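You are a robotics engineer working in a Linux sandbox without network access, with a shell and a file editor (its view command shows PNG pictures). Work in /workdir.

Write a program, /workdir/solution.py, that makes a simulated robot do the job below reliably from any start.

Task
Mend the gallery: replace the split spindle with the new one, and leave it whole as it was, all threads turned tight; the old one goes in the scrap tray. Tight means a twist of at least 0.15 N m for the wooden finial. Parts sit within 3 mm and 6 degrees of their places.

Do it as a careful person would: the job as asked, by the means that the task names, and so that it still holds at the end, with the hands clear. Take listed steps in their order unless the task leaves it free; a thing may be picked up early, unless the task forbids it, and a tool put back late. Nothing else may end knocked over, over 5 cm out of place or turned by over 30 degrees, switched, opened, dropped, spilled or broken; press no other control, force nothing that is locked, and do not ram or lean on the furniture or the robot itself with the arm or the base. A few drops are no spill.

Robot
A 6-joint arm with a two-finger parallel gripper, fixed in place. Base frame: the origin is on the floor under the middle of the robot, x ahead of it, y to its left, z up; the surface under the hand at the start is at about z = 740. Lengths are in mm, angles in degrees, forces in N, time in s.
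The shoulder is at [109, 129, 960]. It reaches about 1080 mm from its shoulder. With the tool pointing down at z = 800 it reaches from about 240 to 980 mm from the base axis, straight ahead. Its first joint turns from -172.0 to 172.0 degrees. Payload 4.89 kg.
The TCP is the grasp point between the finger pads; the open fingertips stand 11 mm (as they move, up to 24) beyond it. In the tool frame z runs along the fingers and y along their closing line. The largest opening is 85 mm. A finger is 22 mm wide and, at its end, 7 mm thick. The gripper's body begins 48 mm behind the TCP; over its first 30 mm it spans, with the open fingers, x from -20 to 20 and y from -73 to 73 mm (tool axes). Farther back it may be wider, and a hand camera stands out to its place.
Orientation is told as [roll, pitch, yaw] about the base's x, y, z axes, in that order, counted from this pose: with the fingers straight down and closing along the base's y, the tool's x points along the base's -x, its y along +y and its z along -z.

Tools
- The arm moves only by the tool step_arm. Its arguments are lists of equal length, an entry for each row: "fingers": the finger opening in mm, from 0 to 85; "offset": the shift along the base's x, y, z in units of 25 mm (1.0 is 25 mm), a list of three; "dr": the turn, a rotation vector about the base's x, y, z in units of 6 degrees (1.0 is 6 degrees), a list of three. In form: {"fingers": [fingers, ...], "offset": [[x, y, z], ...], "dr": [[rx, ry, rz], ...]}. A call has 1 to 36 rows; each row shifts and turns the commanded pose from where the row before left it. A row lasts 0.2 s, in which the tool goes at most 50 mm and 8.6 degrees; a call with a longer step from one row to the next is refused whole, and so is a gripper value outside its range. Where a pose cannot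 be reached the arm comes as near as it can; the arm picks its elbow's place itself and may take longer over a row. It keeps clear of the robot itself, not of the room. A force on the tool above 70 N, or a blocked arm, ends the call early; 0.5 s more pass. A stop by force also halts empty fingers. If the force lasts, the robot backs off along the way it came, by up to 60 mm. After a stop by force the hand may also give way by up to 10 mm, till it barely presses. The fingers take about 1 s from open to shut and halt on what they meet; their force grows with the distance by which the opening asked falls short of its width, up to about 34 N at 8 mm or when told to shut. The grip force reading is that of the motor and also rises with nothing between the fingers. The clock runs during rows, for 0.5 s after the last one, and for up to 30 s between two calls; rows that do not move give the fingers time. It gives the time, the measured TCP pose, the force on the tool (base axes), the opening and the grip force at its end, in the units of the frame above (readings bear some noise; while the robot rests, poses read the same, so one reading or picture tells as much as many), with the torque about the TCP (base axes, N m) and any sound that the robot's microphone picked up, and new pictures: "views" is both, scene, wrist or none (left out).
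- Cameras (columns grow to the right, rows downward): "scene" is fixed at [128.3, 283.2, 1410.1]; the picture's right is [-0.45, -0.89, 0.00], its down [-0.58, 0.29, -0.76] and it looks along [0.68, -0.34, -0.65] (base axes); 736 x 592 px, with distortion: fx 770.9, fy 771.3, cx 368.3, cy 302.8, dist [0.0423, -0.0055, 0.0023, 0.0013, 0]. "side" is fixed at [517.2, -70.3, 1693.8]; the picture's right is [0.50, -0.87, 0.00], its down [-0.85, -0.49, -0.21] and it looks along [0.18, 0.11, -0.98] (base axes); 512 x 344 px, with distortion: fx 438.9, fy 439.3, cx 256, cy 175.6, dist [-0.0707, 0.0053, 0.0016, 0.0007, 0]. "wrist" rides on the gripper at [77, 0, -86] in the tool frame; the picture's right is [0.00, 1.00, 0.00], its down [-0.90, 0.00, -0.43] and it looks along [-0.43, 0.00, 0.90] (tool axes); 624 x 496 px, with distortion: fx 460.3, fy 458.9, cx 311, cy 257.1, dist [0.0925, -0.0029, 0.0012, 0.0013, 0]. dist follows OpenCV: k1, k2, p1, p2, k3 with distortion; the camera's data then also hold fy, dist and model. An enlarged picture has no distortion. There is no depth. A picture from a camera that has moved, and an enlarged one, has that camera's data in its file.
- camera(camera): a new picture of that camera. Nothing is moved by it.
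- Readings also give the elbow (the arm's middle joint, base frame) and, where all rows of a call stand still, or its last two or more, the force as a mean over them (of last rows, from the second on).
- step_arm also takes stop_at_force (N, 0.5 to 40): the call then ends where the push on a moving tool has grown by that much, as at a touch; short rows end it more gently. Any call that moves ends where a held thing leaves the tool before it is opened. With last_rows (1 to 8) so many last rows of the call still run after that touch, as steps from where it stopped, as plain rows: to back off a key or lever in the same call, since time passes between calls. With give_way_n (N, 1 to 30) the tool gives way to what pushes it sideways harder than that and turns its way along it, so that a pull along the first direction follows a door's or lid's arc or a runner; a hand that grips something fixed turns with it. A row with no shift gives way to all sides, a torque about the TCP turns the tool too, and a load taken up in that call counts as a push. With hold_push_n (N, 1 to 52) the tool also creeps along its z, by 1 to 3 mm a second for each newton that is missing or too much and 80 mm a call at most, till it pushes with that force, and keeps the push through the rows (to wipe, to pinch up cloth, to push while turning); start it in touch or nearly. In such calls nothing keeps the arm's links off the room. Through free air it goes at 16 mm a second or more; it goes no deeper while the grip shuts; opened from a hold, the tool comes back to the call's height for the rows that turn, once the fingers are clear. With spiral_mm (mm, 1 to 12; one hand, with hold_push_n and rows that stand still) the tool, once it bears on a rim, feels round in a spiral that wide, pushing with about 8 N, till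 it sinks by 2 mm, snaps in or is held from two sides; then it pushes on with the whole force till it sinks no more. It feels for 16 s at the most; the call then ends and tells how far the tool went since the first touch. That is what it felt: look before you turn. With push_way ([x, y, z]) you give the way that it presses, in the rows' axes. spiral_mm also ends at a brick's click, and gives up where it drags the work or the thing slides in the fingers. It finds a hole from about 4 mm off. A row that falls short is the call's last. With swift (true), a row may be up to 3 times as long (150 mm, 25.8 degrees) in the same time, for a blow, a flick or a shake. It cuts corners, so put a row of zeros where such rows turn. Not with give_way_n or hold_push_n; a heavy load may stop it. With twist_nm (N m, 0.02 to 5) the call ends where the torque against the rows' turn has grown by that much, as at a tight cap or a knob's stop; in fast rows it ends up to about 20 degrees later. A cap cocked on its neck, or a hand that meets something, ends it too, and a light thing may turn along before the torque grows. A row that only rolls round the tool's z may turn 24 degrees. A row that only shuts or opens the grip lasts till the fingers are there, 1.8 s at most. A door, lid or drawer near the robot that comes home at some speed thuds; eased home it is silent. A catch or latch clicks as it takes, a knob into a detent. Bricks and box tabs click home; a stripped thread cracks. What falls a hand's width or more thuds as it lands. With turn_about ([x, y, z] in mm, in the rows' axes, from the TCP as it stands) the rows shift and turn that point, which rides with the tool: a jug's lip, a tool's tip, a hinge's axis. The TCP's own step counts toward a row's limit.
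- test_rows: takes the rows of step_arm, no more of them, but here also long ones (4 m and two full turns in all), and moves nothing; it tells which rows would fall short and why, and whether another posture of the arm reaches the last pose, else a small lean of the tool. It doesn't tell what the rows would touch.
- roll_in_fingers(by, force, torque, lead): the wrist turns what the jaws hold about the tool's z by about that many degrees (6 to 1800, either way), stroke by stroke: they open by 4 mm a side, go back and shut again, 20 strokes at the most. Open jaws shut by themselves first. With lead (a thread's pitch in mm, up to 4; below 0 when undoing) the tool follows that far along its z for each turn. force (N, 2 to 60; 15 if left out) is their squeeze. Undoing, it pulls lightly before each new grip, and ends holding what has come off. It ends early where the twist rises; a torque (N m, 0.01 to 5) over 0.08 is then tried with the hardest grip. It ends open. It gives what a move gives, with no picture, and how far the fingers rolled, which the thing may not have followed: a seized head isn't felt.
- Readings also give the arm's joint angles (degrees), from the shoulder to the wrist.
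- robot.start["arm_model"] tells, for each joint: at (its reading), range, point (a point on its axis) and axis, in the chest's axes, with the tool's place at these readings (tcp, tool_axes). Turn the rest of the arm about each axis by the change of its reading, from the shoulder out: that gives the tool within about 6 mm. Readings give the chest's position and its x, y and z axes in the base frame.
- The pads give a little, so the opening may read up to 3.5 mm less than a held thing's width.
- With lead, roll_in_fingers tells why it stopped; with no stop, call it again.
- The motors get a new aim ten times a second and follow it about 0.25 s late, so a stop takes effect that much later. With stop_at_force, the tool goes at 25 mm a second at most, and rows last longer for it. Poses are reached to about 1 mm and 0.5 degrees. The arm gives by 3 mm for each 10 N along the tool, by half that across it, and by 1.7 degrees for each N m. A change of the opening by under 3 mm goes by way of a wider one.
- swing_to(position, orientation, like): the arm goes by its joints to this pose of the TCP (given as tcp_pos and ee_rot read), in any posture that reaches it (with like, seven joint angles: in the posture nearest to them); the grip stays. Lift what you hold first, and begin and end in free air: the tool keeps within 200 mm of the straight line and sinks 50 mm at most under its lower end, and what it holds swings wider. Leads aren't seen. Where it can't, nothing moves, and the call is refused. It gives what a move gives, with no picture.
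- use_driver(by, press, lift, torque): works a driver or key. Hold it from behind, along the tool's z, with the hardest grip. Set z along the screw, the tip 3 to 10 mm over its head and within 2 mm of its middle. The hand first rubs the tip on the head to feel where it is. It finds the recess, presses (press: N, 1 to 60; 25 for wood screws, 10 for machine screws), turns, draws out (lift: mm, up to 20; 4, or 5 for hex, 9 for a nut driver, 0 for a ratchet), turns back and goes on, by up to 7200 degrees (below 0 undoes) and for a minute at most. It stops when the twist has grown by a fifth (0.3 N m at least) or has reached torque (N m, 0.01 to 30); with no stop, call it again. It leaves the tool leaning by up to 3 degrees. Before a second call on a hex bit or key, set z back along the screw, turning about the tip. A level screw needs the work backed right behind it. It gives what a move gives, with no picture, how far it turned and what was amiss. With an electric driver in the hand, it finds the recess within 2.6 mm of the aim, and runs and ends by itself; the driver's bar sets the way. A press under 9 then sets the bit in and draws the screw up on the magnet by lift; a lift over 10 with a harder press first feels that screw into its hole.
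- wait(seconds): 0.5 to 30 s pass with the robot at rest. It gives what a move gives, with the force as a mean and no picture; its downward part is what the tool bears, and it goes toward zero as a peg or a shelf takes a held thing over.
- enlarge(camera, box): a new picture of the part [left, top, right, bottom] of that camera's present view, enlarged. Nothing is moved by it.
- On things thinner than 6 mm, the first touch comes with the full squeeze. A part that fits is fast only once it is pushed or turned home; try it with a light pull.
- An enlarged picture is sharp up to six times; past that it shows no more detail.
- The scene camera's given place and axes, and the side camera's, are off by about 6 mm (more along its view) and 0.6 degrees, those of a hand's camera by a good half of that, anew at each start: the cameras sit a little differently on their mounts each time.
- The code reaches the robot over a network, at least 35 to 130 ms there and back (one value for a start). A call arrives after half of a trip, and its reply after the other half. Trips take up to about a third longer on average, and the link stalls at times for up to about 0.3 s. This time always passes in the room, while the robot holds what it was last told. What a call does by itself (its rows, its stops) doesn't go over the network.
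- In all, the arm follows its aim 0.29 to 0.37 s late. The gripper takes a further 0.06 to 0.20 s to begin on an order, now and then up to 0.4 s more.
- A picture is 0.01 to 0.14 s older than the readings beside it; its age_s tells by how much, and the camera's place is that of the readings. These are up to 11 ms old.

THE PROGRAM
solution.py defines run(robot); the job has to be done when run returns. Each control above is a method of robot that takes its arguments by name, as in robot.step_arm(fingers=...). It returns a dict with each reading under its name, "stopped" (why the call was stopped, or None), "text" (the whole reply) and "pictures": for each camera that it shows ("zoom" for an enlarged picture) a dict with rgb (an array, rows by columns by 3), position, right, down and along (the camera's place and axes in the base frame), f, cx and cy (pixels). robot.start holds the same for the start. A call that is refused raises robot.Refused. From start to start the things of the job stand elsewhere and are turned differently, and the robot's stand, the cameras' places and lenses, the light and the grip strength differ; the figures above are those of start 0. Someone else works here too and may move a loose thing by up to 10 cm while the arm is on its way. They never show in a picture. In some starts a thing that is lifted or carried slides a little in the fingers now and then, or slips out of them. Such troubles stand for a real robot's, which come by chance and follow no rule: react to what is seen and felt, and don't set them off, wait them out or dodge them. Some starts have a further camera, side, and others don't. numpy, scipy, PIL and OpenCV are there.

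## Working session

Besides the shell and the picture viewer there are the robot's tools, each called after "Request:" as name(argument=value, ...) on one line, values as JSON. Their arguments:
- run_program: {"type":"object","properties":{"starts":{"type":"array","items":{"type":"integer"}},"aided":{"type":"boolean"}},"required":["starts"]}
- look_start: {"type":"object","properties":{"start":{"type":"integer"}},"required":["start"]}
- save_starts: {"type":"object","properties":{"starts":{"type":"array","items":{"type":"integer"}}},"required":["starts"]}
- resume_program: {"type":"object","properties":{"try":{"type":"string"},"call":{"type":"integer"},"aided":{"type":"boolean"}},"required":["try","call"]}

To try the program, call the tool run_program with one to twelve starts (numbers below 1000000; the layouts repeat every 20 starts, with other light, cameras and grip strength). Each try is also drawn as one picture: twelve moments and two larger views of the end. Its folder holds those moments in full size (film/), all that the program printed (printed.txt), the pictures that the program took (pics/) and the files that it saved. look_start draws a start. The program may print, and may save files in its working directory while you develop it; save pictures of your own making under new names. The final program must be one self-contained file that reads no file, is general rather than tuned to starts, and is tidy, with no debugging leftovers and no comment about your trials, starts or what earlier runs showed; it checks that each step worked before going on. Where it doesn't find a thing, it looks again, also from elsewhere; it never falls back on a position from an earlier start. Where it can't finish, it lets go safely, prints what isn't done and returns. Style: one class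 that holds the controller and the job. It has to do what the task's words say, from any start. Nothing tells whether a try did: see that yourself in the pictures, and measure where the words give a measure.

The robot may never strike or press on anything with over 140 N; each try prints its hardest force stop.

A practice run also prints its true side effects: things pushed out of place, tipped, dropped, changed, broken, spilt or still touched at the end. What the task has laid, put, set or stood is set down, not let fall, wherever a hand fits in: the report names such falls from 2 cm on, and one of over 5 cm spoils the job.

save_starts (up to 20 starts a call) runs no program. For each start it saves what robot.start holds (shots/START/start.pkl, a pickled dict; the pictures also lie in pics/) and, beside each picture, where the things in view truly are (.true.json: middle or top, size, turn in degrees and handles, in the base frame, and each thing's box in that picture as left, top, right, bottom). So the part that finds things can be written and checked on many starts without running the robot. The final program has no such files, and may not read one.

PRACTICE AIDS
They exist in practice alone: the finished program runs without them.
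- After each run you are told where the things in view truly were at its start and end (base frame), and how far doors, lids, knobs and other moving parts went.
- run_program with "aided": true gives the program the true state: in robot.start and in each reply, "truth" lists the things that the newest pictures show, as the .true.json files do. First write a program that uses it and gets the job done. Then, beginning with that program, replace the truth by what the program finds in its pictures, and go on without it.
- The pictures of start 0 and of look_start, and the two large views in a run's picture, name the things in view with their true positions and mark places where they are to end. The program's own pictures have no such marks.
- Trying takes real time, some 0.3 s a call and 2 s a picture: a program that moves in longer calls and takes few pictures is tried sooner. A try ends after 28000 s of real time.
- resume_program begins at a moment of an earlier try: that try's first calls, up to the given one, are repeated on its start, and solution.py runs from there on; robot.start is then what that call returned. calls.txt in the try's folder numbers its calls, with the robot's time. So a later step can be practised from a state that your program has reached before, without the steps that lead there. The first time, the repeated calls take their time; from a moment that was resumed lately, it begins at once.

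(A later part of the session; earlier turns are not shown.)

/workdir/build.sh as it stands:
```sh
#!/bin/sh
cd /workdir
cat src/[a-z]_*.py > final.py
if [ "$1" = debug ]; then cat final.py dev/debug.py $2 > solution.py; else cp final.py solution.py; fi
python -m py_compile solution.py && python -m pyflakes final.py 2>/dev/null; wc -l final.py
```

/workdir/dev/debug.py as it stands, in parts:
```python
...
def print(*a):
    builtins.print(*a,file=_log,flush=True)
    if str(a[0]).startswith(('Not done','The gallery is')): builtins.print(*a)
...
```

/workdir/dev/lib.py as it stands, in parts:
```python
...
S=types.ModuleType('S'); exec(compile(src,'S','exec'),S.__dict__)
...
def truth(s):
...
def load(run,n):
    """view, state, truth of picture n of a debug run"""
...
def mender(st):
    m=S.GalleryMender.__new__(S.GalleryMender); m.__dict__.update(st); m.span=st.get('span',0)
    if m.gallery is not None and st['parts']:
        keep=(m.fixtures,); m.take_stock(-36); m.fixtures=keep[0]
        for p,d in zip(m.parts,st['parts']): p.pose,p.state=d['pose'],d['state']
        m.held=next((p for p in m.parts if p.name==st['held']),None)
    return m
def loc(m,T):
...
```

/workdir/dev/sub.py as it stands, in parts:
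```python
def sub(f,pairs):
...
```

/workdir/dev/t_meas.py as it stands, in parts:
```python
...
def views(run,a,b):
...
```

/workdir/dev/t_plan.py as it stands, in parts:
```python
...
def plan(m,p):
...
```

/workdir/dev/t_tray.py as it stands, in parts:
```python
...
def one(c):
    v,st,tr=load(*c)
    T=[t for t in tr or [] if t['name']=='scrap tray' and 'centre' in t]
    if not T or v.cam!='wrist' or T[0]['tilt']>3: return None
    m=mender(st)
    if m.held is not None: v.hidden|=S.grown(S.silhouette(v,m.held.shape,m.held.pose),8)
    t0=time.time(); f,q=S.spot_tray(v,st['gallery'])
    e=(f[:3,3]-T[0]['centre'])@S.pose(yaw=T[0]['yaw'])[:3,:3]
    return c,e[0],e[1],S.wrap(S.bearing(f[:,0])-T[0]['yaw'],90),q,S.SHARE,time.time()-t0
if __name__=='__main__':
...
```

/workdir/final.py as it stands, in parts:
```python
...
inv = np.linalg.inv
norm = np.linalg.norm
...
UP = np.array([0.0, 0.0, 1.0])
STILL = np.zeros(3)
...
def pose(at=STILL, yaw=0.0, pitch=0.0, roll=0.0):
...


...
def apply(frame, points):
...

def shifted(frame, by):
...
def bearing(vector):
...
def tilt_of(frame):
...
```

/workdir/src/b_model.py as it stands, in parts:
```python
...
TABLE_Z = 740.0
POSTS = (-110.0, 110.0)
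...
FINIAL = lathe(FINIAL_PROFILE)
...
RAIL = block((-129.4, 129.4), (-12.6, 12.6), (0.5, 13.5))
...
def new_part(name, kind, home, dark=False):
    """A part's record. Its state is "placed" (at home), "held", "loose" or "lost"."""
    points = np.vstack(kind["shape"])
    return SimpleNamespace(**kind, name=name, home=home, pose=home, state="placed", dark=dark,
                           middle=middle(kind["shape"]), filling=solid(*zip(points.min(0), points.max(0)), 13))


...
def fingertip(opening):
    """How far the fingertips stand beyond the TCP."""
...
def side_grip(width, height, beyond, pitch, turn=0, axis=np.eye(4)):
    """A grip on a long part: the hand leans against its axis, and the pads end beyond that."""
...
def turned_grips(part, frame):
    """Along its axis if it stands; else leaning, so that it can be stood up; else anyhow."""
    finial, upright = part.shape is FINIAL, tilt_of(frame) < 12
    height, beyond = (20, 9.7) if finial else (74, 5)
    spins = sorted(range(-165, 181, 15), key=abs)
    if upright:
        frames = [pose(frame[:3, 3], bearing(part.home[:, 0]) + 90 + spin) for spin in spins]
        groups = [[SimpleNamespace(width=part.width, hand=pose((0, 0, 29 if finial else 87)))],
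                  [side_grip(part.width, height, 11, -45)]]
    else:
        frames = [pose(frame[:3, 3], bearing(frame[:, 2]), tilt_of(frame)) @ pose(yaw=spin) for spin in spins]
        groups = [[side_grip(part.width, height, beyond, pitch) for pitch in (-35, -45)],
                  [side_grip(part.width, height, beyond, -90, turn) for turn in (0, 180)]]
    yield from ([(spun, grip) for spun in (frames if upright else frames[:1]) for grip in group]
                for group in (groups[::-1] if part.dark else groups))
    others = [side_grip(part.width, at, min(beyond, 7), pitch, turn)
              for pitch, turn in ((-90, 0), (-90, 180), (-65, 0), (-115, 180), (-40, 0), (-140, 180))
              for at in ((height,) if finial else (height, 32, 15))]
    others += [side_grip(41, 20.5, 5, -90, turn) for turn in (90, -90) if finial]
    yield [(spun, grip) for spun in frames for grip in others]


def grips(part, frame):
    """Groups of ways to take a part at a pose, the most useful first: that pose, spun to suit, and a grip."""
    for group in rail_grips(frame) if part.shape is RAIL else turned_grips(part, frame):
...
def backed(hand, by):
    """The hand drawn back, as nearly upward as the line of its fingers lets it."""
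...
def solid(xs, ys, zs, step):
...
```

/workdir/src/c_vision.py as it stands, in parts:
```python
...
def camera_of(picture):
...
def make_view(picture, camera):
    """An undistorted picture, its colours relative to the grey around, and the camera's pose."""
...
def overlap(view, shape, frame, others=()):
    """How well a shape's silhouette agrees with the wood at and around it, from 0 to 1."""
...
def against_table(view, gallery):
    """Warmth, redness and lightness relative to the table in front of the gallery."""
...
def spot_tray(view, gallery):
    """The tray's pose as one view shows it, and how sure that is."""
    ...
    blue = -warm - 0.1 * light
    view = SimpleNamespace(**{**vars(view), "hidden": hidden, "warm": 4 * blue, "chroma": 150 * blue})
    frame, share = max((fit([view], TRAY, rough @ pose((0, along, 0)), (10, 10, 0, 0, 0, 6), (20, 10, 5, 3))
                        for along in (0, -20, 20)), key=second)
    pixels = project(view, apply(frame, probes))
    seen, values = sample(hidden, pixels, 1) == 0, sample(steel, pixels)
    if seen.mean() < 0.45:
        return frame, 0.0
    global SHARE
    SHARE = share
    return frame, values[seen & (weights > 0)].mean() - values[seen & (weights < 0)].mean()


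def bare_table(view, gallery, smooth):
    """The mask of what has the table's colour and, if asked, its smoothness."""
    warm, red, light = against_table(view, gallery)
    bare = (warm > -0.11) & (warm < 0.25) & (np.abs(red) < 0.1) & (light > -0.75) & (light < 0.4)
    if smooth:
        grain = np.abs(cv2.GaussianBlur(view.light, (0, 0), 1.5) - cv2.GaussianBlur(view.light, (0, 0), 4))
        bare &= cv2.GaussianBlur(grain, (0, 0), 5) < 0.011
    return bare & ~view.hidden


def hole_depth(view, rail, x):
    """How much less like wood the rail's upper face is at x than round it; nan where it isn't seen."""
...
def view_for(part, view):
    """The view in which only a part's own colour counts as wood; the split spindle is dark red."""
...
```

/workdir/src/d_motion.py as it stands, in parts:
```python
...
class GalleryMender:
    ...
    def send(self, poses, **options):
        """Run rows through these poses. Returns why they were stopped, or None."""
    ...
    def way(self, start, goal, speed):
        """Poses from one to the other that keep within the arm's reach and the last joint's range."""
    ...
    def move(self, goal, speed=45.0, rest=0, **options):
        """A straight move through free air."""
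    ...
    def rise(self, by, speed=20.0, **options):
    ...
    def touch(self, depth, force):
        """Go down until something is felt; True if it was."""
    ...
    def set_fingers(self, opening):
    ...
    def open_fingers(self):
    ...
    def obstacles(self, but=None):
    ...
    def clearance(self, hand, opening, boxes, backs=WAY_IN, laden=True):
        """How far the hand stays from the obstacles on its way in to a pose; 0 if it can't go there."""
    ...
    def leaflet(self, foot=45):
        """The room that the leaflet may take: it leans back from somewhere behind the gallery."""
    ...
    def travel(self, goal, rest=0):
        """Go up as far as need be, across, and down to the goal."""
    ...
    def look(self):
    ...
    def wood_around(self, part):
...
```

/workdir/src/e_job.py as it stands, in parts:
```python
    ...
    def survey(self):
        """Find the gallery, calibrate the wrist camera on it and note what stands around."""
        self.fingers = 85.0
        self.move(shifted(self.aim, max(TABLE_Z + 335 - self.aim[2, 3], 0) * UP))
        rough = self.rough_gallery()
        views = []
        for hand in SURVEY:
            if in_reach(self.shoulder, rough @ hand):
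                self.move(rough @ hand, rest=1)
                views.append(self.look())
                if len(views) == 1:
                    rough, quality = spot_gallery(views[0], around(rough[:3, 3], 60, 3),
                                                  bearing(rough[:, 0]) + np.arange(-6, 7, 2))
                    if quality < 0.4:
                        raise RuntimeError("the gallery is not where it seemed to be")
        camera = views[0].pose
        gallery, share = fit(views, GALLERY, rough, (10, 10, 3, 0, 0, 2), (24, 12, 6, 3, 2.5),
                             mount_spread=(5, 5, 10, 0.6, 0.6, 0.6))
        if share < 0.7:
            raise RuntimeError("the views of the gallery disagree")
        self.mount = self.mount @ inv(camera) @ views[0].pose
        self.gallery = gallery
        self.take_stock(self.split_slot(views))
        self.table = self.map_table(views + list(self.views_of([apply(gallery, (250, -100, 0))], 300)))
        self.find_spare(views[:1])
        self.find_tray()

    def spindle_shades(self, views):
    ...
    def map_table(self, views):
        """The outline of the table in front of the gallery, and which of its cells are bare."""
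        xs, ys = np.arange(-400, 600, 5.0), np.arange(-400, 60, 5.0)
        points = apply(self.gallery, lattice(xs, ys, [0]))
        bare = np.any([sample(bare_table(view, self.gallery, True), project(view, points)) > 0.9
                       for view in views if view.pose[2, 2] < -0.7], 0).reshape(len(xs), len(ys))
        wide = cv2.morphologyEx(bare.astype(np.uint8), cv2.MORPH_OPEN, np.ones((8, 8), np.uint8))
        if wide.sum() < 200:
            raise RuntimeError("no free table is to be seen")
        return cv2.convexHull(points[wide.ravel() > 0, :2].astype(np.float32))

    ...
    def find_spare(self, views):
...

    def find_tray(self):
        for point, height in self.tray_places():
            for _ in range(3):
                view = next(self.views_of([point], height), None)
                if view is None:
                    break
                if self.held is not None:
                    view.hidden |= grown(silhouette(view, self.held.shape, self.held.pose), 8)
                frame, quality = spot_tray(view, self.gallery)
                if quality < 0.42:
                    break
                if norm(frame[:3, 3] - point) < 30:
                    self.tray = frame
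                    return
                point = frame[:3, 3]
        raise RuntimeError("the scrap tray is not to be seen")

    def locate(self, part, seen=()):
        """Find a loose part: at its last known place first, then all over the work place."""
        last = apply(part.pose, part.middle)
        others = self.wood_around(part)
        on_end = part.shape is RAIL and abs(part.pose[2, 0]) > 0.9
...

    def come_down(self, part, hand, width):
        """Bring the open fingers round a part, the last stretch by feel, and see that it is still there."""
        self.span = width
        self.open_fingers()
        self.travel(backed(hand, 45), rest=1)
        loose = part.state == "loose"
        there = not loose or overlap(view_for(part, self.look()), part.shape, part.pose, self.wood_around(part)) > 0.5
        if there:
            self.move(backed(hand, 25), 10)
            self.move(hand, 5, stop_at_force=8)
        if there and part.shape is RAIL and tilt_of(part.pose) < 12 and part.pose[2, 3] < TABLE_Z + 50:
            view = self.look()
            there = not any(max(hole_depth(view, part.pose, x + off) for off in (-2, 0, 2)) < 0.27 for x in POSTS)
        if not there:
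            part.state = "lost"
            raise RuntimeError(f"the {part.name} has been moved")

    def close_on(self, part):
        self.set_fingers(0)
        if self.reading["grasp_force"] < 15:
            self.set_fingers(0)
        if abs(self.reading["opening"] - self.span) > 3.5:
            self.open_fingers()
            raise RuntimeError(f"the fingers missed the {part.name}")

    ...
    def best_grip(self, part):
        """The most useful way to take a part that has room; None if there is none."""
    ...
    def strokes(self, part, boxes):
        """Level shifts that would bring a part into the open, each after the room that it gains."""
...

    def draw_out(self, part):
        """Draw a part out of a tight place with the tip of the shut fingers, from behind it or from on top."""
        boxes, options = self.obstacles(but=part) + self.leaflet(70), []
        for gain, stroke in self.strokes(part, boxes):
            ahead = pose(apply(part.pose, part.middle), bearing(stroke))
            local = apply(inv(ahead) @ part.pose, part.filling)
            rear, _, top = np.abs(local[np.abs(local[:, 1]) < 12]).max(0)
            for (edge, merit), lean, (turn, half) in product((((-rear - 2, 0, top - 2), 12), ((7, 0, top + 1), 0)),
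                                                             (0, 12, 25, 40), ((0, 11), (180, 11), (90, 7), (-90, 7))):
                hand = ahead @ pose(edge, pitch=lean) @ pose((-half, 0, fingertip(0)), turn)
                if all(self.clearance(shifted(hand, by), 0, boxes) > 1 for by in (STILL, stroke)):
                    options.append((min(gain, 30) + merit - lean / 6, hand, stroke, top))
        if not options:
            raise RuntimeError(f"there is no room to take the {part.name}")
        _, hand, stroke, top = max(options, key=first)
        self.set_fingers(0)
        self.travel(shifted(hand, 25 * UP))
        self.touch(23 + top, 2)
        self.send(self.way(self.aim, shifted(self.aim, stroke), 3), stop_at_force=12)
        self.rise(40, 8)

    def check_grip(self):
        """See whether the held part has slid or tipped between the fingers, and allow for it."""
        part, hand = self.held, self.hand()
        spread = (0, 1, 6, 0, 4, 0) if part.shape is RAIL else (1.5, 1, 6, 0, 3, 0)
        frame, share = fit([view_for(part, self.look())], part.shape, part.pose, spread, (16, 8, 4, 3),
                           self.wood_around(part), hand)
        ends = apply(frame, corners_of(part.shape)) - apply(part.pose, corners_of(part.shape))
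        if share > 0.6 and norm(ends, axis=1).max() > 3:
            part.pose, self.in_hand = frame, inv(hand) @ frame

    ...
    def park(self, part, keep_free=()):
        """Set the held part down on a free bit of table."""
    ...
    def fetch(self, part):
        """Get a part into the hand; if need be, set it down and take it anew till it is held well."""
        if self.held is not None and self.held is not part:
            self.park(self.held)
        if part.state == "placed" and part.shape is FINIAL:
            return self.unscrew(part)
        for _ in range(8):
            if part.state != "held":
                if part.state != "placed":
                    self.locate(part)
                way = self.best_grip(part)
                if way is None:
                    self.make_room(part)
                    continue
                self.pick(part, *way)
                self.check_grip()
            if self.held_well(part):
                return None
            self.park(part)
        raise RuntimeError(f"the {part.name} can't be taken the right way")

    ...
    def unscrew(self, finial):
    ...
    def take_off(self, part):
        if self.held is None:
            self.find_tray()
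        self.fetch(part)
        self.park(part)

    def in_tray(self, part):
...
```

View /workdir/m.png

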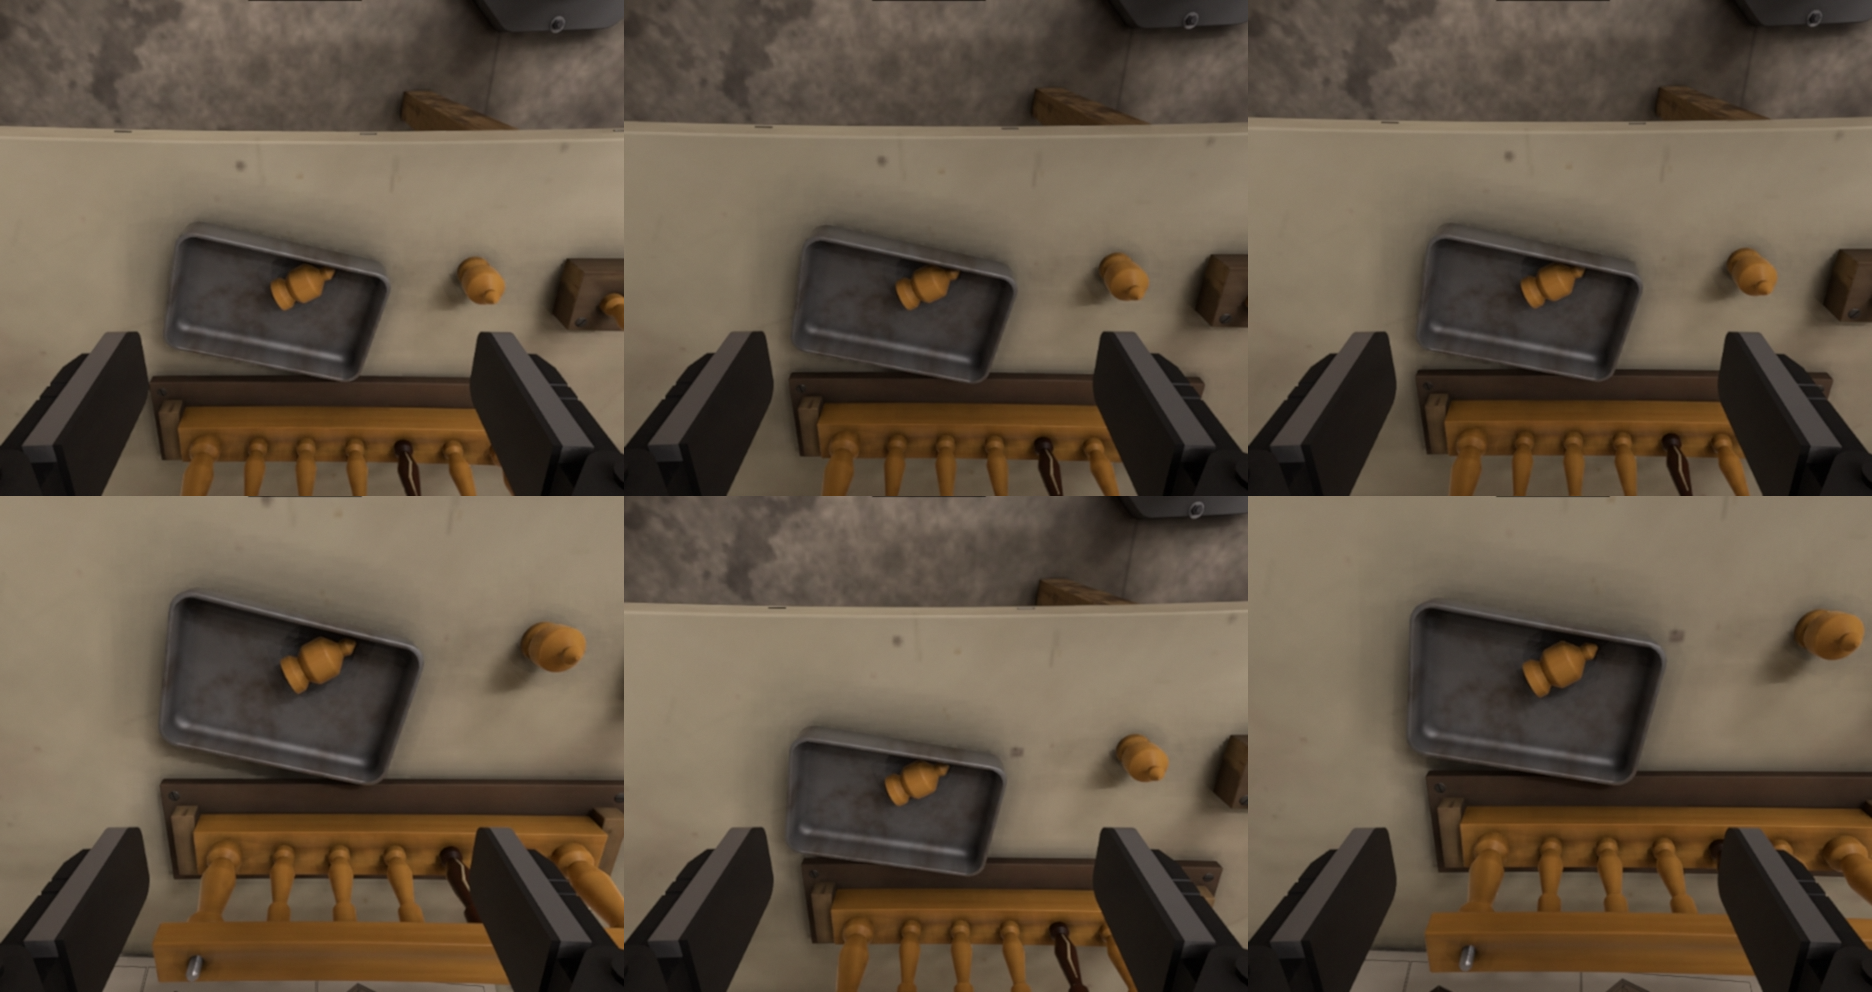

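```bash
cd /workdir/dev; python - <<'EOF'
from sub import sub
sub('src/c_vision.py',[('''    global SHARE
    SHARE = share
    return frame, values[seen & (weights > 0)].mean() - values[seen & (weights < 0)].mean()
''','''    contrast = values[seen & (weights > 0)].mean() - values[seen & (weights < 0)].mean()
    return frame, min(contrast, share - 0.15)
'''),(('import os\nA, B','def bare_table'),'') if 'import os\nA, B' in open('/workdir/src/c_vision.py').read() else ('def bare_table','def bare_table'),
('''def bare_table(view, gallery, smooth):
    """The mask of what has the table's colour and, if asked, its smoothness."""
    warm, red, light = against_table(view, gallery)
    bare = (warm > -0.11) & (warm < 0.25) & (np.abs(red) < 0.1) & (light > -0.75) & (light < 0.4)
    if smooth:
        grain = np.abs(cv2.GaussianBlur(view.light, (0, 0), 1.5) - cv2.GaussianBlur(view.light, (0, 0), 4))
        bare &= cv2.GaussianBlur(grain, (0, 0), 5) < 0.011
    return bare & ~view.hidden
''','''def bare_table(view, gallery):
    """The mask of what has the table's colour and smoothness."""
    warm, red, light = against_table(view, gallery)
    bare = (warm > -0.11) & (warm < 0.25) & (np.abs(red) < 0.1) & (light > -0.75) & (light < 0.4)
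    grain = np.abs(cv2.GaussianBlur(view.light, (0, 0), 1.5) - cv2.GaussianBlur(view.light, (0, 0), 4))
    return bare & (cv2.GaussianBlur(grain, (0, 0), 5) < 0.011) & (view.hidden == 0)
''')])
sub('src/b_model.py',[('''              for at in ((height,) if finial else (height, 32, 15))]
    others += [side_grip(41, 20.5, 5, -90, turn) for turn in (90, -90) if finial]
    yield [(spun, grip) for spun in frames for grip in others]
''','''              for at in ((height,) if finial else (height, 32, 15))]
    others += [side_grip(41, 20.5, 5, -90, turn) for turn in (90, -90) if finial]
    yield [(spun, grip) for spun in frames for grip in others]
    awkward = [side_grip(part.width, at, 4, -90, turn) for turn in (0, 180, 15, -15, 165, 195)
               for at in ((12, 5, 26) if finial else (80, 10, 50))]
    yield [(spun, grip) for spun in frames for grip in awkward]
'''),
('''state="placed", dark=dark,
                           middle=middle(kind["shape"]), filling=solid(*zip(points.min(0), points.max(0)), 13))''',
'''state="placed", dark=dark,
                           middle=middle(kind["shape"]), missed_at=STILL,
                           filling=solid(*zip(points.min(0), points.max(0)), 13))''')])
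sub('src/e_job.py',[('bare_table(view, self.gallery, True)','bare_table(view, self.gallery)'),
(('    def come_down','    def close_on'),'''    def come_down(self, part, hand, width):
        """Bring the open fingers round a part, the last stretch by feel, and see that it is still there.

        A part that seemed gone, but was then measured at the same place, is taken to be there.
        """
        self.span = width
        self.open_fingers()
        self.travel(backed(hand, 45), rest=1)
        place = apply(part.pose, part.middle)
        unsure = part.state == "loose" and norm(place - part.missed_at) > 4
        gone = unsure and overlap(view_for(part, self.look()), part.shape, part.pose, self.wood_around(part)) < 0.5
        if not gone:
            self.move(backed(hand, 25), 10)
            self.move(hand, 5, stop_at_force=8)
        if unsure and not gone and part.shape is RAIL and tilt_of(part.pose) < 12 and place[2] < TABLE_Z + 50:
            view = self.look()
            gone = any(max(hole_depth(view, part.pose, x + off) for off in (-2, 0, 2)) < 0.27 for x in POSTS)
        if gone:
            part.state, part.missed_at = "lost", place
            raise RuntimeError(f"the {part.name} has been moved")

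'''),
(('    def draw_out','    def check_grip'),'''    def draw_out(self, part):
        """Draw a part out of a tight place with the tip of the shut fingers, from behind it or from on top."""
        boxes, options = self.obstacles(but=part) + self.leaflet(70), []
        tips = list(product((True, False), (0, 12, 25, 40), ((0, 11), (180, 11), (90, 7), (-90, 7))))
        for gain, stroke in self.strokes(part, boxes):
            ahead = pose(apply(part.pose, part.middle), bearing(stroke))
            local = apply(inv(ahead) @ part.pose, part.filling)
            rear, _, top = np.abs(local[np.abs(local[:, 1]) < 12]).max(0)
            for behind, lean, (turn, half) in tips:
                edge = (-rear - 2, 0, top - 4) if behind else (7, 0, top - 1)
                hand = ahead @ pose(edge, pitch=lean) @ pose((-half, 0, fingertip(0)), turn)
                if all(self.clearance(shifted(hand, by), 0, boxes) > 1 for by in (STILL, stroke)):
                    options.append((min(gain, 30) + 12 * behind - lean / 6, hand, stroke, top, behind))
        if not options:
            raise RuntimeError(f"there is no room to take the {part.name}")
        _, hand, stroke, top, behind = max(options, key=first)
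        self.set_fingers(0)
        self.travel(shifted(hand, 25 * UP))
        if self.touch(21 + top, 2) and behind:
            self.rise(3, 3)
        self.send(self.way(self.aim, shifted(self.aim, stroke), 3), stop_at_force=12)
        self.rise(40, 8)

'''),
('''        self.find_spare(views[:1])
        self.find_tray()
''','''        self.find_spare(views[:1])
        self.insist_on_tray()
'''),
('''    def find_tray(self):
''','''    def find_tray(self):
        """Bring the tray's pose up to date; True if it was seen."""
'''),
('''                    self.tray = frame
                    return
                point = frame[:3, 3]
        raise RuntimeError("the scrap tray is not to be seen")
''','''                    self.tray = frame
                    return True
                point = frame[:3, 3]
        return False

    def insist_on_tray(self):
        if not self.find_tray():
            raise RuntimeError("the scrap tray is not to be seen")
'''),
(('        if part.state == "placed" and part.shape is FINIAL:\n            return self.unscrew','                way = self.best_grip(part)\n                if way is None:\n                    self.make_room'),
'''        for _ in range(8):
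            if part.state != "held":
                self.find_tray()
                if part.state == "placed" and part.shape is FINIAL:
                    return self.unscrew(part)
                if part.state != "placed":
                    self.locate(part)
'''),
('''        if self.held is None:
            self.find_tray()
        self.fetch(part)
        self.park(part)''','''        self.fetch(part)
        self.park(part)'''),
('''        self.locate(part)
        self.find_tray()
        return np.all''','''        self.locate(part)
        self.insist_on_tray()
        return np.all'''),
('''        self.fetch(part)
        self.find_tray()
        grip, boxes''','''        self.fetch(part)
        self.insist_on_tray()
        grip, boxes'''),
])
EOF
sed -i 's/,q,S.SHARE,time/,q,0,time/' t_tray.py; grep -n "import os" ../src/*.py; cd ..; ./build.sh
cat > dev/t_case.py <<'EOF'
from lib import *
from t_plan import plan
run,n,name=sys.argv[1],int(sys.argv[2]),sys.argv[3]
v,st,tr=load(run,n); m=mender(st)
T=[t for t in tr if t['name']=='scrap tray' and 'centre' in t][0]; m.tray=S.pose(T['centre'][:2]+[740],T['yaw'])
p=[q for q in m.parts if q.name==name][0]; print(loc(m,p.pose),p.state); p.state='loose'
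t=time.time(); print(plan(m,p),time.time()-t)
EOF
cd dev; python t_case.py 020_start232 193 'right finial'; python t_case.py 020_start221 216 'right finial';  python t_case.py 020_start221 290 'right finial'
```

```text
1458 final.py
[  53.7 -119.8   16.1] y158.8 t87.9 loose
 draw(t0 way[39 22] 4s) grip(t15 rel90 w24) park([ 170 -130] t90 0s) grip(t55 rel35 w24) park([ 180 -130] t0 0s) grip(t0 rel0 w24) OK 4.176621675491333
[  94.9 -100.3   26.3] y-98.7 t121.6 loose
 grip(t53 rel90 w24) park([  40 -130] t90 1s) grip(t45 rel45 w24) park([  40 -130] t0 0s) grip(t0 rel0 w24) OK 0.7540197372436523
[ 243.5 -125.9   15.2] y-129.8 t89.3 loose
 grip(t30 rel90 w24) park([ 100 -130] t90 0s) grip(t45 rel45 w24) park([ 110 -130] t0 0s) grip(t0 rel0 w24) OK 0.576261043548584
```

```bash
cd /workdir/dev; sed -i 's/^T=\[t for t in tr if/tr=load(run,int(sys.argv[4]))[2] if len(sys.argv)>4 else tr\nT=[t for t in tr if/' t_case.py; python t_case.py 020_start232 193 'right finial' 184; python t_case.py 020_start232 206 'right finial' 197;  python t_case.py 020_start232 263 'right finial' 247; python t_case.py 020_start232 307 'right finial' 291
python - <<'EOF'
from lib import *
E=[]
for s in range(40):
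    st=pickle.load(open(f'/workdir/shots/{s}/start.pkl','rb')); G,T=truth(s)
    out=[]
    for n,p in st['pictures'].items():
        if n=='wrist': continue
        f,q=S.spot_tray(S.make_view(p,S.camera_of(p)),G); out.append(f"{n} {S.norm(f[:2,3]-T[:2,3]):.0f} q{q:.2f}")
    print(s,out,end='; ')
EOF
```

```text
[  53.7 -119.8   16.1] y158.8 t87.9 loose
 grip(t15 rel90 w24) park([ 180 -130] t90 1s) grip(t55 rel35 w24) park([ 170 -130] t0 0s) grip(t0 rel0 w24) OK 1.4915132522583008
[  61.  -118.2   14.4] y140.3 t88.3 loose
 grip(t15 rel90 w24) park([ 180 -130] t90 1s) grip(t55 rel35 w24) park([ 180 -130] t0 0s) grip(t0 rel0 w24) OK 0.8014295101165771
[  66.2 -115.4   16.3] y-126.2 t87.6 loose
 grip(t15 rel90 w24) park([ 180 -130] t90 1s) grip(t55 rel35 w24) park([ 180 -130] t0 0s) grip(t0 rel0 w24) OK 1.0289745330810547
[  82.  -106.9   16.3] y149.2 t87.7 loose
 grip(t15 rel90 w24) park([ 200 -130] t90 1s) grip(t55 rel35 w24) park([ 200 -130] t0 0s) grip(t0 rel0 w24) OK 0.9266233444213867
0 ['scene 8 q0.54', 'side 2 q0.71']; 1 ['scene 15 q0.62', 'side 4 q0.61']; 2 ['scene 22 q0.56', 'side 5 q0.66']; 3 ['scene 6 q0.45', 'side 6 q0.51']; 4 ['scene 5 q0.65', 'side 3 q0.64']; 5 ['scene 17 q0.54', 'side 6 q0.61']; 6 ['scene 11 q0.51', 'side 5 q0.57']; 7 ['scene 13 q0.47', 'side 4 q0.54']; 8 ['scene 10 q0.50', 'side 8 q0.62']; 9 ['scene 14 q0.52', 'side 6 q0.68']; 10 ['scene 16 q0.59', 'side 7 q0.60']; 11 ['scene 15 q0.57', 'side 4 q0.67']; 12 ['scene 22 q0.57', 'side 4 q0.69']; 13 ['scene 20 q0.49', 'side 3 q0.70']; 14 ['scene 5 q0.59', 'side 10 q0.54']; 15 ['scene 12 q0.47', 'side 9 q0.59']; 16 ['scene 16 q0.57', 'side 10 q0.66']; 17 ['scene 8 q0.48', 'side 6 q0.69']; 18 ['scene 7 q0.51', 'side 4 q0.65']; 19 ['scene 10 q0.50', 'side 7 q0.64']; 20 ['scene 4 q0.52', 'side 12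 q0.51']; 21 ['scene 14 q0.60', 'side 15 q0.66']; 22 ['scene 12 q0.47', 'side 7 q0.69']; 23 ['scene 6 q0.58', 'side 9 q0.48']; 24 ['scene 5 q0.50', 'side 8 q0.63']; 25 ['scene 24 q0.61', 'side 7 q0.66']; 26 ['scene 19 q0.59', 'side 8 q0.64']; 27 ['scene 15 q0.47', 'side 7 q0.61']; 28 ['scene 2 q0.54', 'side 13 q0.65']; 29 ['scene 10 q0.48', 'side 2 q0.68']; 30 ['scene 14 q0.51', 'side 6 q0.68']; 31 ['scene 12 q0.57', 'side 7 q0.65']; 32 ['scene 4 q0.58', 'side 12 q0.31']; 33 ['scene 5 q0.50', 'side 8 q0.70']; 34 ['scene 21 q0.57', 'side 7 q0.67']; 35 ['scene 10 q0.65', 'side 2 q0.62']; 36 ['scene 6 q0.55', 'side 6 q0.73']; 37 ['scene 20 q0.51', 'side 6 q0.62']; 38 ['scene 7 q0.50', 'side 8 q0.61']; 39 ['scene 5 q0.52', 'side 11 q0.61']; 
```

```bash
cd /workdir; ./build.sh debug
```

```text
1458 final.py
```

Request:
run_program(starts=[300,301,302,303,306,307,308,309,312,316,317,318], aided=true)

```text
start 300: the program ran to its end; ended at 760 s after 408 calls; force stops 0; side effects: none; picture: runs/021_start300/film.png
truly, at the start (base frame, mm): spindle middle [639.0, 146.0, 803.0], turned -45.0 degrees; spindle middle [491.0, 124.0, 794.0], turned -45.0 degrees; spindle middle [689.0, 95.0, 803.0], turned -45.0 degrees; spindle middle [715.0, 70.0, 803.0], turned -45.0 degrees; spindle middle [740.0, 45.0, 803.0], turned -45.0 degrees; gallery hand rail middle [689.0, 95.0, 848.0], turned -45.0 degrees; wooden finial middle [612.0, 173.0, 875.0], turned -45.0 degrees; wooden finial middle [767.0, 18.0, 875.0], turned -45.0 degrees; split spindle middle [664.0, 121.0, 803.0], turned -45.0 degrees; scrap tray top [810.0, -124.0, 744.0], turned -45.0 degrees
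truly, at the end (base frame, mm): spindle middle [639.0, 146.0, 803.0], turned -45.0 degrees; spindle middle [664.0, 121.0, 803.0], turned -45.0 degrees; spindle middle [689.0, 95.0, 803.0], turned -45.0 degrees; spindle middle [715.0, 70.0, 803.0], turned -45.0 degrees; spindle middle [740.0, 45.0, 803.0], turned -45.0 degrees; gallery hand rail middle [689.0, 96.0, 848.0], turned -45.0 degrees; wooden finial middle [612.0, 173.0, 875.0], turned 117.0 degrees; wooden finial middle [767.0, 18.0, 875.0], turned 97.0 degrees; split spindle middle [809.0, -126.0, 751.0], turned 118.0 degrees; scrap tray top [810.0, -124.0, 744.0], turned -45.0 degrees; scrap tray middle [810.0, -124.0, 753.0], turned -45.0 degrees; gallery leaflet middle [908.0, 177.0, 873.0], turned -61.0 degrees
The gallery is mended.

start 301: the program ran to its end; ended at 753 s after 431 calls; force stops 0; side effects: none; picture: runs/021_start301/film.png
truly, at the start (base frame, mm): spindle middle [198.0, 655.0, 803.0], turned 0.0 degrees; spindle middle [110.0, 535.0, 794.0], turned 0.0 degrees; spindle middle [270.0, 655.0, 803.0], turned 0.0 degrees; spindle middle [306.0, 655.0, 803.0], turned 0.0 degrees; spindle middle [342.0, 655.0, 803.0], turned 0.0 degrees; gallery hand rail middle [270.0, 655.0, 848.0], turned 0.0 degrees; wooden finial middle [160.0, 655.0, 875.0], turned 0.0 degrees; wooden finial middle [380.0, 655.0, 875.0], turned 0.0 degrees; split spindle middle [234.0, 655.0, 803.0], turned 0.0 degrees; scrap tray top [420.0, 569.0, 744.0], turned -86.0 degrees
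truly, at the end (base frame, mm): spindle middle [198.0, 655.0, 803.0], turned 0.0 degrees; spindle middle [234.0, 655.0, 803.0], turned 0.0 degrees; spindle middle [270.0, 655.0, 803.0], turned 0.0 degrees; spindle middle [306.0, 655.0, 803.0], turned 0.0 degrees; spindle middle [342.0, 655.0, 803.0], turned 0.0 degrees; gallery hand rail middle [270.0, 654.0, 848.0], turned 0.0 degrees; wooden finial middle [160.0, 655.0, 875.0], turned 53.0 degrees; wooden finial middle [380.0, 655.0, 875.0], turned 128.0 degrees; split spindle middle [418.0, 564.0, 751.0], turned 93.0 degrees; scrap tray top [420.0, 569.0, 744.0], turned -86.0 degrees; scrap tray middle [420.0, 569.0, 753.0], turned -86.0 degrees; gallery leaflet middle [437.0, 867.0, 873.0], turned -14.0 degrees
The gallery is mended.

start 302: the program ran to its end; ended at 696 s after 403 calls; force stops 0; side effects: none; picture: runs/021_start302/film.png
truly, at the start (base frame, mm): spindle middle [298.0, 605.0, 803.0], turned 0.0 degrees; spindle middle [210.0, 485.0, 794.0], turned 0.0 degrees; spindle middle [370.0, 605.0, 803.0], turned 0.0 degrees; spindle middle [406.0, 605.0, 803.0], turned 0.0 degrees; spindle middle [442.0, 605.0, 803.0], turned 0.0 degrees; gallery hand rail middle [370.0, 605.0, 848.0], turned 0.0 degrees; wooden finial middle [260.0, 605.0, 875.0], turned 0.0 degrees; wooden finial middle [480.0, 605.0, 875.0], turned 0.0 degrees; split spindle middle [334.0, 605.0, 803.0], turned 0.0 degrees; scrap tray top [291.0, 471.0, 744.0], turned 5.0 degrees; scrap tray middle [291.0, 471.0, 753.0], turned 5.0 degrees
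truly, at the end (base frame, mm): spindle middle [298.0, 605.0, 803.0], turned 0.0 degrees; spindle middle [334.0, 605.0, 803.0], turned 0.0 degrees; spindle middle [370.0, 605.0, 803.0], turned 0.0 degrees; spindle middle [406.0, 605.0, 803.0], turned 0.0 degrees; spindle middle [442.0, 605.0, 803.0], turned 0.0 degrees; gallery hand rail middle [370.0, 605.0, 848.0], turned 0.0 degrees; wooden finial middle [260.0, 605.0, 875.0], turned 70.0 degrees; wooden finial middle [480.0, 605.0, 875.0], turned 153.0 degrees; split spindle middle [292.0, 467.0, 751.0], turned 168.0 degrees; scrap tray top [291.0, 471.0, 744.0], turned 5.0 degrees; scrap tray middle [291.0, 471.0, 753.0], turned 5.0 degrees
The gallery is mended.

start 303: the program ran to its end; ended at 724 s after 406 calls; force stops 0; side effects: none; picture: runs/021_start303/film.png
truly, at the start (base frame, mm): spindle middle [639.0, 76.0, 803.0], turned -45.0 degrees; spindle middle [491.0, 53.0, 794.0], turned -45.0 degrees; spindle middle [689.0, 25.0, 803.0], turned -45.0 degrees; spindle middle [715.0, -1.0, 803.0], turned -45.0 degrees; spindle middle [740.0, -26.0, 803.0], turned -45.0 degrees; gallery hand rail middle [689.0, 25.0, 848.0], turned -45.0 degrees; wooden finial middle [612.0, 103.0, 875.0], turned -45.0 degrees; wooden finial middle [767.0, -53.0, 875.0], turned -45.0 degrees; split spindle middle [664.0, 50.0, 803.0], turned -45.0 degrees; scrap tray top [827.0, -129.0, 744.0], turned 129.0 degrees
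truly, at the end (base frame, mm): spindle middle [639.0, 76.0, 803.0], turned -45.0 degrees; spindle middle [664.0, 50.0, 803.0], turned -46.0 degrees; spindle middle [689.0, 25.0, 803.0], turned -45.0 degrees; spindle middle [715.0, -1.0, 803.0], turned -45.0 degrees; spindle middle [740.0, -26.0, 803.0], turned -45.0 degrees; gallery hand rail middle [690.0, 24.0, 848.0], turned -45.0 degrees; wooden finial middle [612.0, 103.0, 875.0], turned 12.0 degrees; wooden finial middle [767.0, -53.0, 875.0], turned 114.0 degrees; split spindle middle [830.0, -135.0, 751.0], turned 128.0 degrees; scrap tray top [827.0, -129.0, 744.0], turned 129.0 degrees; scrap tray middle [827.0, -129.0, 753.0], turned 129.0 degrees; gallery leaflet middle [898.0, 103.0, 873.0], turned -40.0 degrees
The gallery is mended.

start 306: the program ran to its end; ended at 748 s after 412 calls; force stops 0; side effects: none; picture: runs/021_start306/film.png
truly, at the start (base frame, mm): spindle middle [398.0, 705.0, 803.0], turned 0.0 degrees; spindle middle [310.0, 585.0, 794.0], turned 0.0 degrees; spindle middle [470.0, 705.0, 803.0], turned 0.0 degrees; spindle middle [506.0, 705.0, 803.0], turned 0.0 degrees; spindle middle [542.0, 705.0, 803.0], turned 0.0 degrees; gallery hand rail middle [470.0, 705.0, 848.0], turned 0.0 degrees; wooden finial middle [360.0, 705.0, 875.0], turned 0.0 degrees; wooden finial middle [580.0, 705.0, 875.0], turned 0.0 degrees; split spindle middle [434.0, 705.0, 803.0], turned 0.0 degrees; scrap tray top [710.0, 635.0, 744.0], turned 0.0 degrees
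truly, at the end (base frame, mm): spindle middle [398.0, 705.0, 803.0], turned 0.0 degrees; spindle middle [434.0, 705.0, 803.0], turned 0.0 degrees; spindle middle [470.0, 705.0, 803.0], turned 0.0 degrees; spindle middle [506.0, 705.0, 803.0], turned 0.0 degrees; spindle middle [542.0, 705.0, 803.0], turned 0.0 degrees; gallery hand rail middle [470.0, 705.0, 848.0], turned 0.0 degrees; wooden finial middle [360.0, 705.0, 875.0], turned 160.0 degrees; wooden finial middle [580.0, 705.0, 875.0], turned 153.0 degrees; split spindle middle [713.0, 635.0, 751.0], turned 3.0 degrees; scrap tray top [710.0, 635.0, 744.0], turned 0.0 degrees; scrap tray middle [710.0, 635.0, 753.0], turned 0.0 degrees
The gallery is mended.

start 307: the program ran to its end; ended at 749 s after 411 calls; force stops 0; side effects: none; picture: runs/021_start307/film.png
truly, at the start (base frame, mm): spindle middle [655.0, -248.0, 803.0], turned -90.0 degrees; spindle middle [535.0, -160.0, 794.0], turned -90.0 degrees; spindle middle [655.0, -320.0, 803.0], turned -90.0 degrees; spindle middle [655.0, -356.0, 803.0], turned -90.0 degrees; spindle middle [655.0, -392.0, 803.0], turned -90.0 degrees; gallery hand rail middle [655.0, -320.0, 848.0], turned -90.0 degrees; wooden finial middle [655.0, -210.0, 875.0], turned -90.0 degrees; wooden finial middle [655.0, -430.0, 875.0], turned -90.0 degrees; split spindle middle [655.0, -284.0, 803.0], turned -90.0 degrees; scrap tray top [585.0, -560.0, 744.0], turned -90.0 degrees
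truly, at the end (base frame, mm): spindle middle [655.0, -248.0, 803.0], turned -90.0 degrees; spindle middle [655.0, -284.0, 803.0], turned -90.0 degrees; spindle middle [655.0, -320.0, 803.0], turned -90.0 degrees; spindle middle [655.0, -356.0, 803.0], turned -90.0 degrees; spindle middle [655.0, -392.0, 803.0], turned -90.0 degrees; gallery hand rail middle [656.0, -320.0, 848.0], turned -90.0 degrees; wooden finial middle [655.0, -210.0, 875.0], turned 76.0 degrees; wooden finial middle [655.0, -430.0, 875.0], turned 68.0 degrees; split spindle middle [584.0, -559.0, 751.0], turned -81.0 degrees; scrap tray top [585.0, -560.0, 744.0], turned -90.0 degrees; gallery leaflet middle [838.0, -347.0, 873.0], turned -80.0 degrees; scrap tray middle [585.0, -560.0, 753.0], turned -90.0 degrees
The gallery is mended.

start 308: the program ran to its end; ended at 760 s after 436 calls; force stops 0; side effects: none; picture: runs/021_start308/film.png
truly, at the start (base frame, mm): spindle middle [709.0, 217.0, 803.0], turned -45.0 degrees; spindle middle [562.0, 194.0, 794.0], turned -45.0 degrees; spindle middle [760.0, 166.0, 803.0], turned -45.0 degrees; spindle middle [786.0, 141.0, 803.0], turned -45.0 degrees; spindle middle [811.0, 115.0, 803.0], turned -45.0 degrees; gallery hand rail middle [760.0, 166.0, 848.0], turned -45.0 degrees; wooden finial middle [682.0, 244.0, 875.0], turned -45.0 degrees; wooden finial middle [838.0, 88.0, 875.0], turned -45.0 degrees; split spindle middle [735.0, 192.0, 803.0], turned -45.0 degrees; scrap tray top [880.0, -53.0, 744.0], turned -45.0 degrees
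truly, at the end (base frame, mm): spindle middle [709.0, 217.0, 803.0], turned -45.0 degrees; spindle middle [735.0, 192.0, 803.0], turned -45.0 degrees; spindle middle [760.0, 166.0, 803.0], turned -45.0 degrees; spindle middle [786.0, 141.0, 803.0], turned -45.0 degrees; spindle middle [811.0, 115.0, 803.0], turned -45.0 degrees; gallery hand rail middle [761.0, 166.0, 848.0], turned -45.0 degrees; wooden finial middle [682.0, 244.0, 875.0], turned 117.0 degrees; wooden finial middle [838.0, 88.0, 875.0], turned 131.0 degrees; split spindle middle [884.0, -60.0, 751.0], turned 134.0 degrees; scrap tray top [881.0, -53.0, 744.0], turned -45.0 degrees; scrap tray middle [881.0, -53.0, 753.0], turned -45.0 degrees; gallery leaflet middle [979.0, 281.0, 873.0], turned -28.0 degrees
The gallery is mended.

start 309: the program ran to its end; ended at 759 s after 431 calls; force stops 0; side effects: none; picture: runs/021_start309/film.png
truly, at the start (base frame, mm): spindle middle [348.0, 605.0, 803.0], turned 0.0 degrees; spindle middle [260.0, 485.0, 794.0], turned 0.0 degrees; spindle middle [420.0, 605.0, 803.0], turned 0.0 degrees; spindle middle [456.0, 605.0, 803.0], turned 0.0 degrees; spindle middle [492.0, 605.0, 803.0], turned 0.0 degrees; gallery hand rail middle [420.0, 605.0, 848.0], turned 0.0 degrees; wooden finial middle [310.0, 605.0, 875.0], turned 0.0 degrees; wooden finial middle [530.0, 605.0, 875.0], turned 0.0 degrees; split spindle middle [384.0, 605.0, 803.0], turned 0.0 degrees; scrap tray top [422.0, 487.0, 744.0], turned 100.0 degrees
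truly, at the end (base frame, mm): spindle middle [348.0, 605.0, 803.0], turned 0.0 degrees; spindle middle [384.0, 605.0, 803.0], turned 0.0 degrees; spindle middle [420.0, 605.0, 803.0], turned 0.0 degrees; spindle middle [456.0, 605.0, 803.0], turned 0.0 degrees; spindle middle [492.0, 605.0, 803.0], turned 0.0 degrees; gallery hand rail middle [420.0, 605.0, 848.0], turned 0.0 degrees; wooden finial middle [310.0, 605.0, 875.0], turned 149.0 degrees; wooden finial middle [530.0, 605.0, 875.0], turned 54.0 degrees; split spindle middle [422.0, 487.0, 751.0], turned 71.0 degrees; scrap tray top [422.0, 487.0, 744.0], turned 99.0 degrees; scrap tray middle [422.0, 487.0, 753.0], turned 99.0 degrees
The gallery is mended.

start 312: the program ran to its end; ended at 730 s after 408 calls; force stops 0; side effects: none; picture: runs/021_start312/film.png
truly, at the start (base frame, mm): spindle middle [505.0, -348.0, 803.0], turned -90.0 degrees; spindle middle [385.0, -260.0, 794.0], turned -90.0 degrees; spindle middle [505.0, -420.0, 803.0], turned -90.0 degrees; spindle middle [505.0, -456.0, 803.0], turned -90.0 degrees; spindle middle [505.0, -492.0, 803.0], turned -90.0 degrees; gallery hand rail middle [505.0, -420.0, 848.0], turned -90.0 degrees; wooden finial middle [505.0, -310.0, 875.0], turned -90.0 degrees; wooden finial middle [505.0, -530.0, 875.0], turned -90.0 degrees; split spindle middle [505.0, -384.0, 803.0], turned -90.0 degrees; scrap tray top [393.0, -477.0, 744.0], turned -14.0 degrees
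truly, at the end (base frame, mm): spindle middle [505.0, -348.0, 803.0], turned -90.0 degrees; spindle middle [505.0, -384.0, 803.0], turned -90.0 degrees; spindle middle [505.0, -420.0, 803.0], turned -90.0 degrees; spindle middle [505.0, -456.0, 803.0], turned -90.0 degrees; spindle middle [505.0, -492.0, 803.0], turned -90.0 degrees; gallery hand rail middle [506.0, -420.0, 848.0], turned -90.0 degrees; wooden finial middle [505.0, -310.0, 875.0], turned 54.0 degrees; wooden finial middle [505.0, -530.0, 875.0], turned 72.0 degrees; split spindle middle [388.0, -480.0, 751.0], turned -7.0 degrees; scrap tray top [393.0, -477.0, 744.0], turned -14.0 degrees; scrap tray middle [393.0, -477.0, 753.0], turned -14.0 degrees; gallery leaflet middle [726.0, -543.0, 873.0], turned -94.0 degrees
The gallery is mended.

start 316: the program ran to its end; ended at 732 s after 409 calls; force stops 0; side effects: none; picture: runs/021_start316/film.png
truly, at the start (base frame, mm): spindle middle [605.0, -198.0, 803.0], turned -90.0 degrees; spindle middle [485.0, -110.0, 794.0], turned -90.0 degrees; spindle middle [605.0, -270.0, 803.0], turned -90.0 degrees; spindle middle [605.0, -306.0, 803.0], turned -90.0 degrees; spindle middle [605.0, -342.0, 803.0], turned -90.0 degrees; gallery hand rail middle [605.0, -270.0, 848.0], turned -90.0 degrees; wooden finial middle [605.0, -160.0, 875.0], turned -90.0 degrees; wooden finial middle [605.0, -380.0, 875.0], turned -90.0 degrees; split spindle middle [605.0, -234.0, 803.0], turned -90.0 degrees; scrap tray top [509.0, -409.0, 744.0], turned 3.0 degrees; scrap tray middle [509.0, -409.0, 753.0], turned 3.0 degrees
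truly, at the end (base frame, mm): spindle middle [605.0, -198.0, 803.0], turned -90.0 degrees; spindle middle [605.0, -234.0, 803.0], turned -90.0 degrees; spindle middle [605.0, -270.0, 803.0], turned -90.0 degrees; spindle middle [605.0, -306.0, 803.0], turned -90.0 degrees; spindle middle [605.0, -342.0, 803.0], turned -90.0 degrees; gallery hand rail middle [604.0, -269.0, 848.0], turned -90.0 degrees; wooden finial middle [605.0, -160.0, 875.0], turned 21.0 degrees; wooden finial middle [605.0, -380.0, 875.0], turned 7.0 degrees; split spindle middle [511.0, -407.0, 751.0], turned -174.0 degrees; scrap tray top [509.0, -409.0, 744.0], turned 3.0 degrees; scrap tray middle [509.0, -409.0, 753.0], turned 3.0 degrees; gallery leaflet middle [837.0, -396.0, 873.0], turned -97.0 degrees
The gallery is mended.

start 317: the program ran to its end; ended at 726 s after 406 calls; force stops 0; side effects: none; picture: runs/021_start317/film.png
truly, at the start (base frame, mm): spindle middle [248.0, 605.0, 803.0], turned 0.0 degrees; spindle middle [160.0, 485.0, 794.0], turned 0.0 degrees; spindle middle [320.0, 605.0, 803.0], turned 0.0 degrees; spindle middle [356.0, 605.0, 803.0], turned 0.0 degrees; spindle middle [392.0, 605.0, 803.0], turned 0.0 degrees; gallery hand rail middle [320.0, 605.0, 848.0], turned 0.0 degrees; wooden finial middle [210.0, 605.0, 875.0], turned 0.0 degrees; wooden finial middle [430.0, 605.0, 875.0], turned 0.0 degrees; split spindle middle [284.0, 605.0, 803.0], turned 0.0 degrees; scrap tray top [288.0, 448.0, 744.0], turned -83.0 degrees; scrap tray middle [288.0, 448.0, 753.0], turned -83.0 degrees
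truly, at the end (base frame, mm): spindle middle [248.0, 605.0, 803.0], turned 0.0 degrees; spindle middle [284.0, 605.0, 803.0], turned 0.0 degrees; spindle middle [320.0, 605.0, 803.0], turned 0.0 degrees; spindle middle [356.0, 605.0, 803.0], turned 0.0 degrees; spindle middle [392.0, 605.0, 803.0], turned 0.0 degrees; gallery hand rail middle [321.0, 605.0, 848.0], turned 0.0 degrees; wooden finial middle [210.0, 605.0, 875.0], turned 155.0 degrees; wooden finial middle [430.0, 605.0, 875.0], turned 54.0 degrees; split spindle middle [291.0, 449.0, 751.0], turned -86.0 degrees; scrap tray top [288.0, 448.0, 744.0], turned -83.0 degrees; scrap tray middle [288.0, 448.0, 753.0], turned -83.0 degrees
The gallery is mended.

start 318: the program ran to its end; ended at 771 s after 409 calls; force stops 0; side effects: none; picture: runs/021_start318/film.png
truly, at the start (base frame, mm): spindle middle [298.0, 655.0, 803.0], turned 0.0 degrees; spindle middle [210.0, 535.0, 794.0], turned 0.0 degrees; spindle middle [370.0, 655.0, 803.0], turned 0.0 degrees; spindle middle [406.0, 655.0, 803.0], turned 0.0 degrees; spindle middle [442.0, 655.0, 803.0], turned 0.0 degrees; gallery hand rail middle [370.0, 655.0, 848.0], turned 0.0 degrees; wooden finial middle [260.0, 655.0, 875.0], turned 0.0 degrees; wooden finial middle [480.0, 655.0, 875.0], turned 0.0 degrees; split spindle middle [334.0, 655.0, 803.0], turned 0.0 degrees; scrap tray top [610.0, 585.0, 744.0], turned 0.0 degrees; scrap tray middle [610.0, 585.0, 753.0], turned 0.0 degrees
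truly, at the end (base frame, mm): spindle middle [298.0, 655.0, 803.0], turned 0.0 degrees; spindle middle [335.0, 655.0, 803.0], turned -25.0 degrees; spindle middle [370.0, 655.0, 803.0], turned 0.0 degrees; spindle middle [406.0, 655.0, 803.0], turned 0.0 degrees; spindle middle [442.0, 655.0, 803.0], turned 0.0 degrees; gallery hand rail middle [371.0, 655.0, 848.0], turned 0.0 degrees; wooden finial middle [260.0, 655.0, 875.0], turned 167.0 degrees; wooden finial middle [480.0, 655.0, 875.0], turned 153.0 degrees; split spindle middle [611.0, 580.0, 751.0], turned 176.0 degrees; scrap tray top [610.0, 585.0, 744.0], turned 0.0 degrees; scrap tray middle [610.0, 585.0, 753.0], turned 0.0 degrees; gallery leaflet middle [449.0, 877.0, 873.0], turned -12.0 degrees
The gallery is mended.
```

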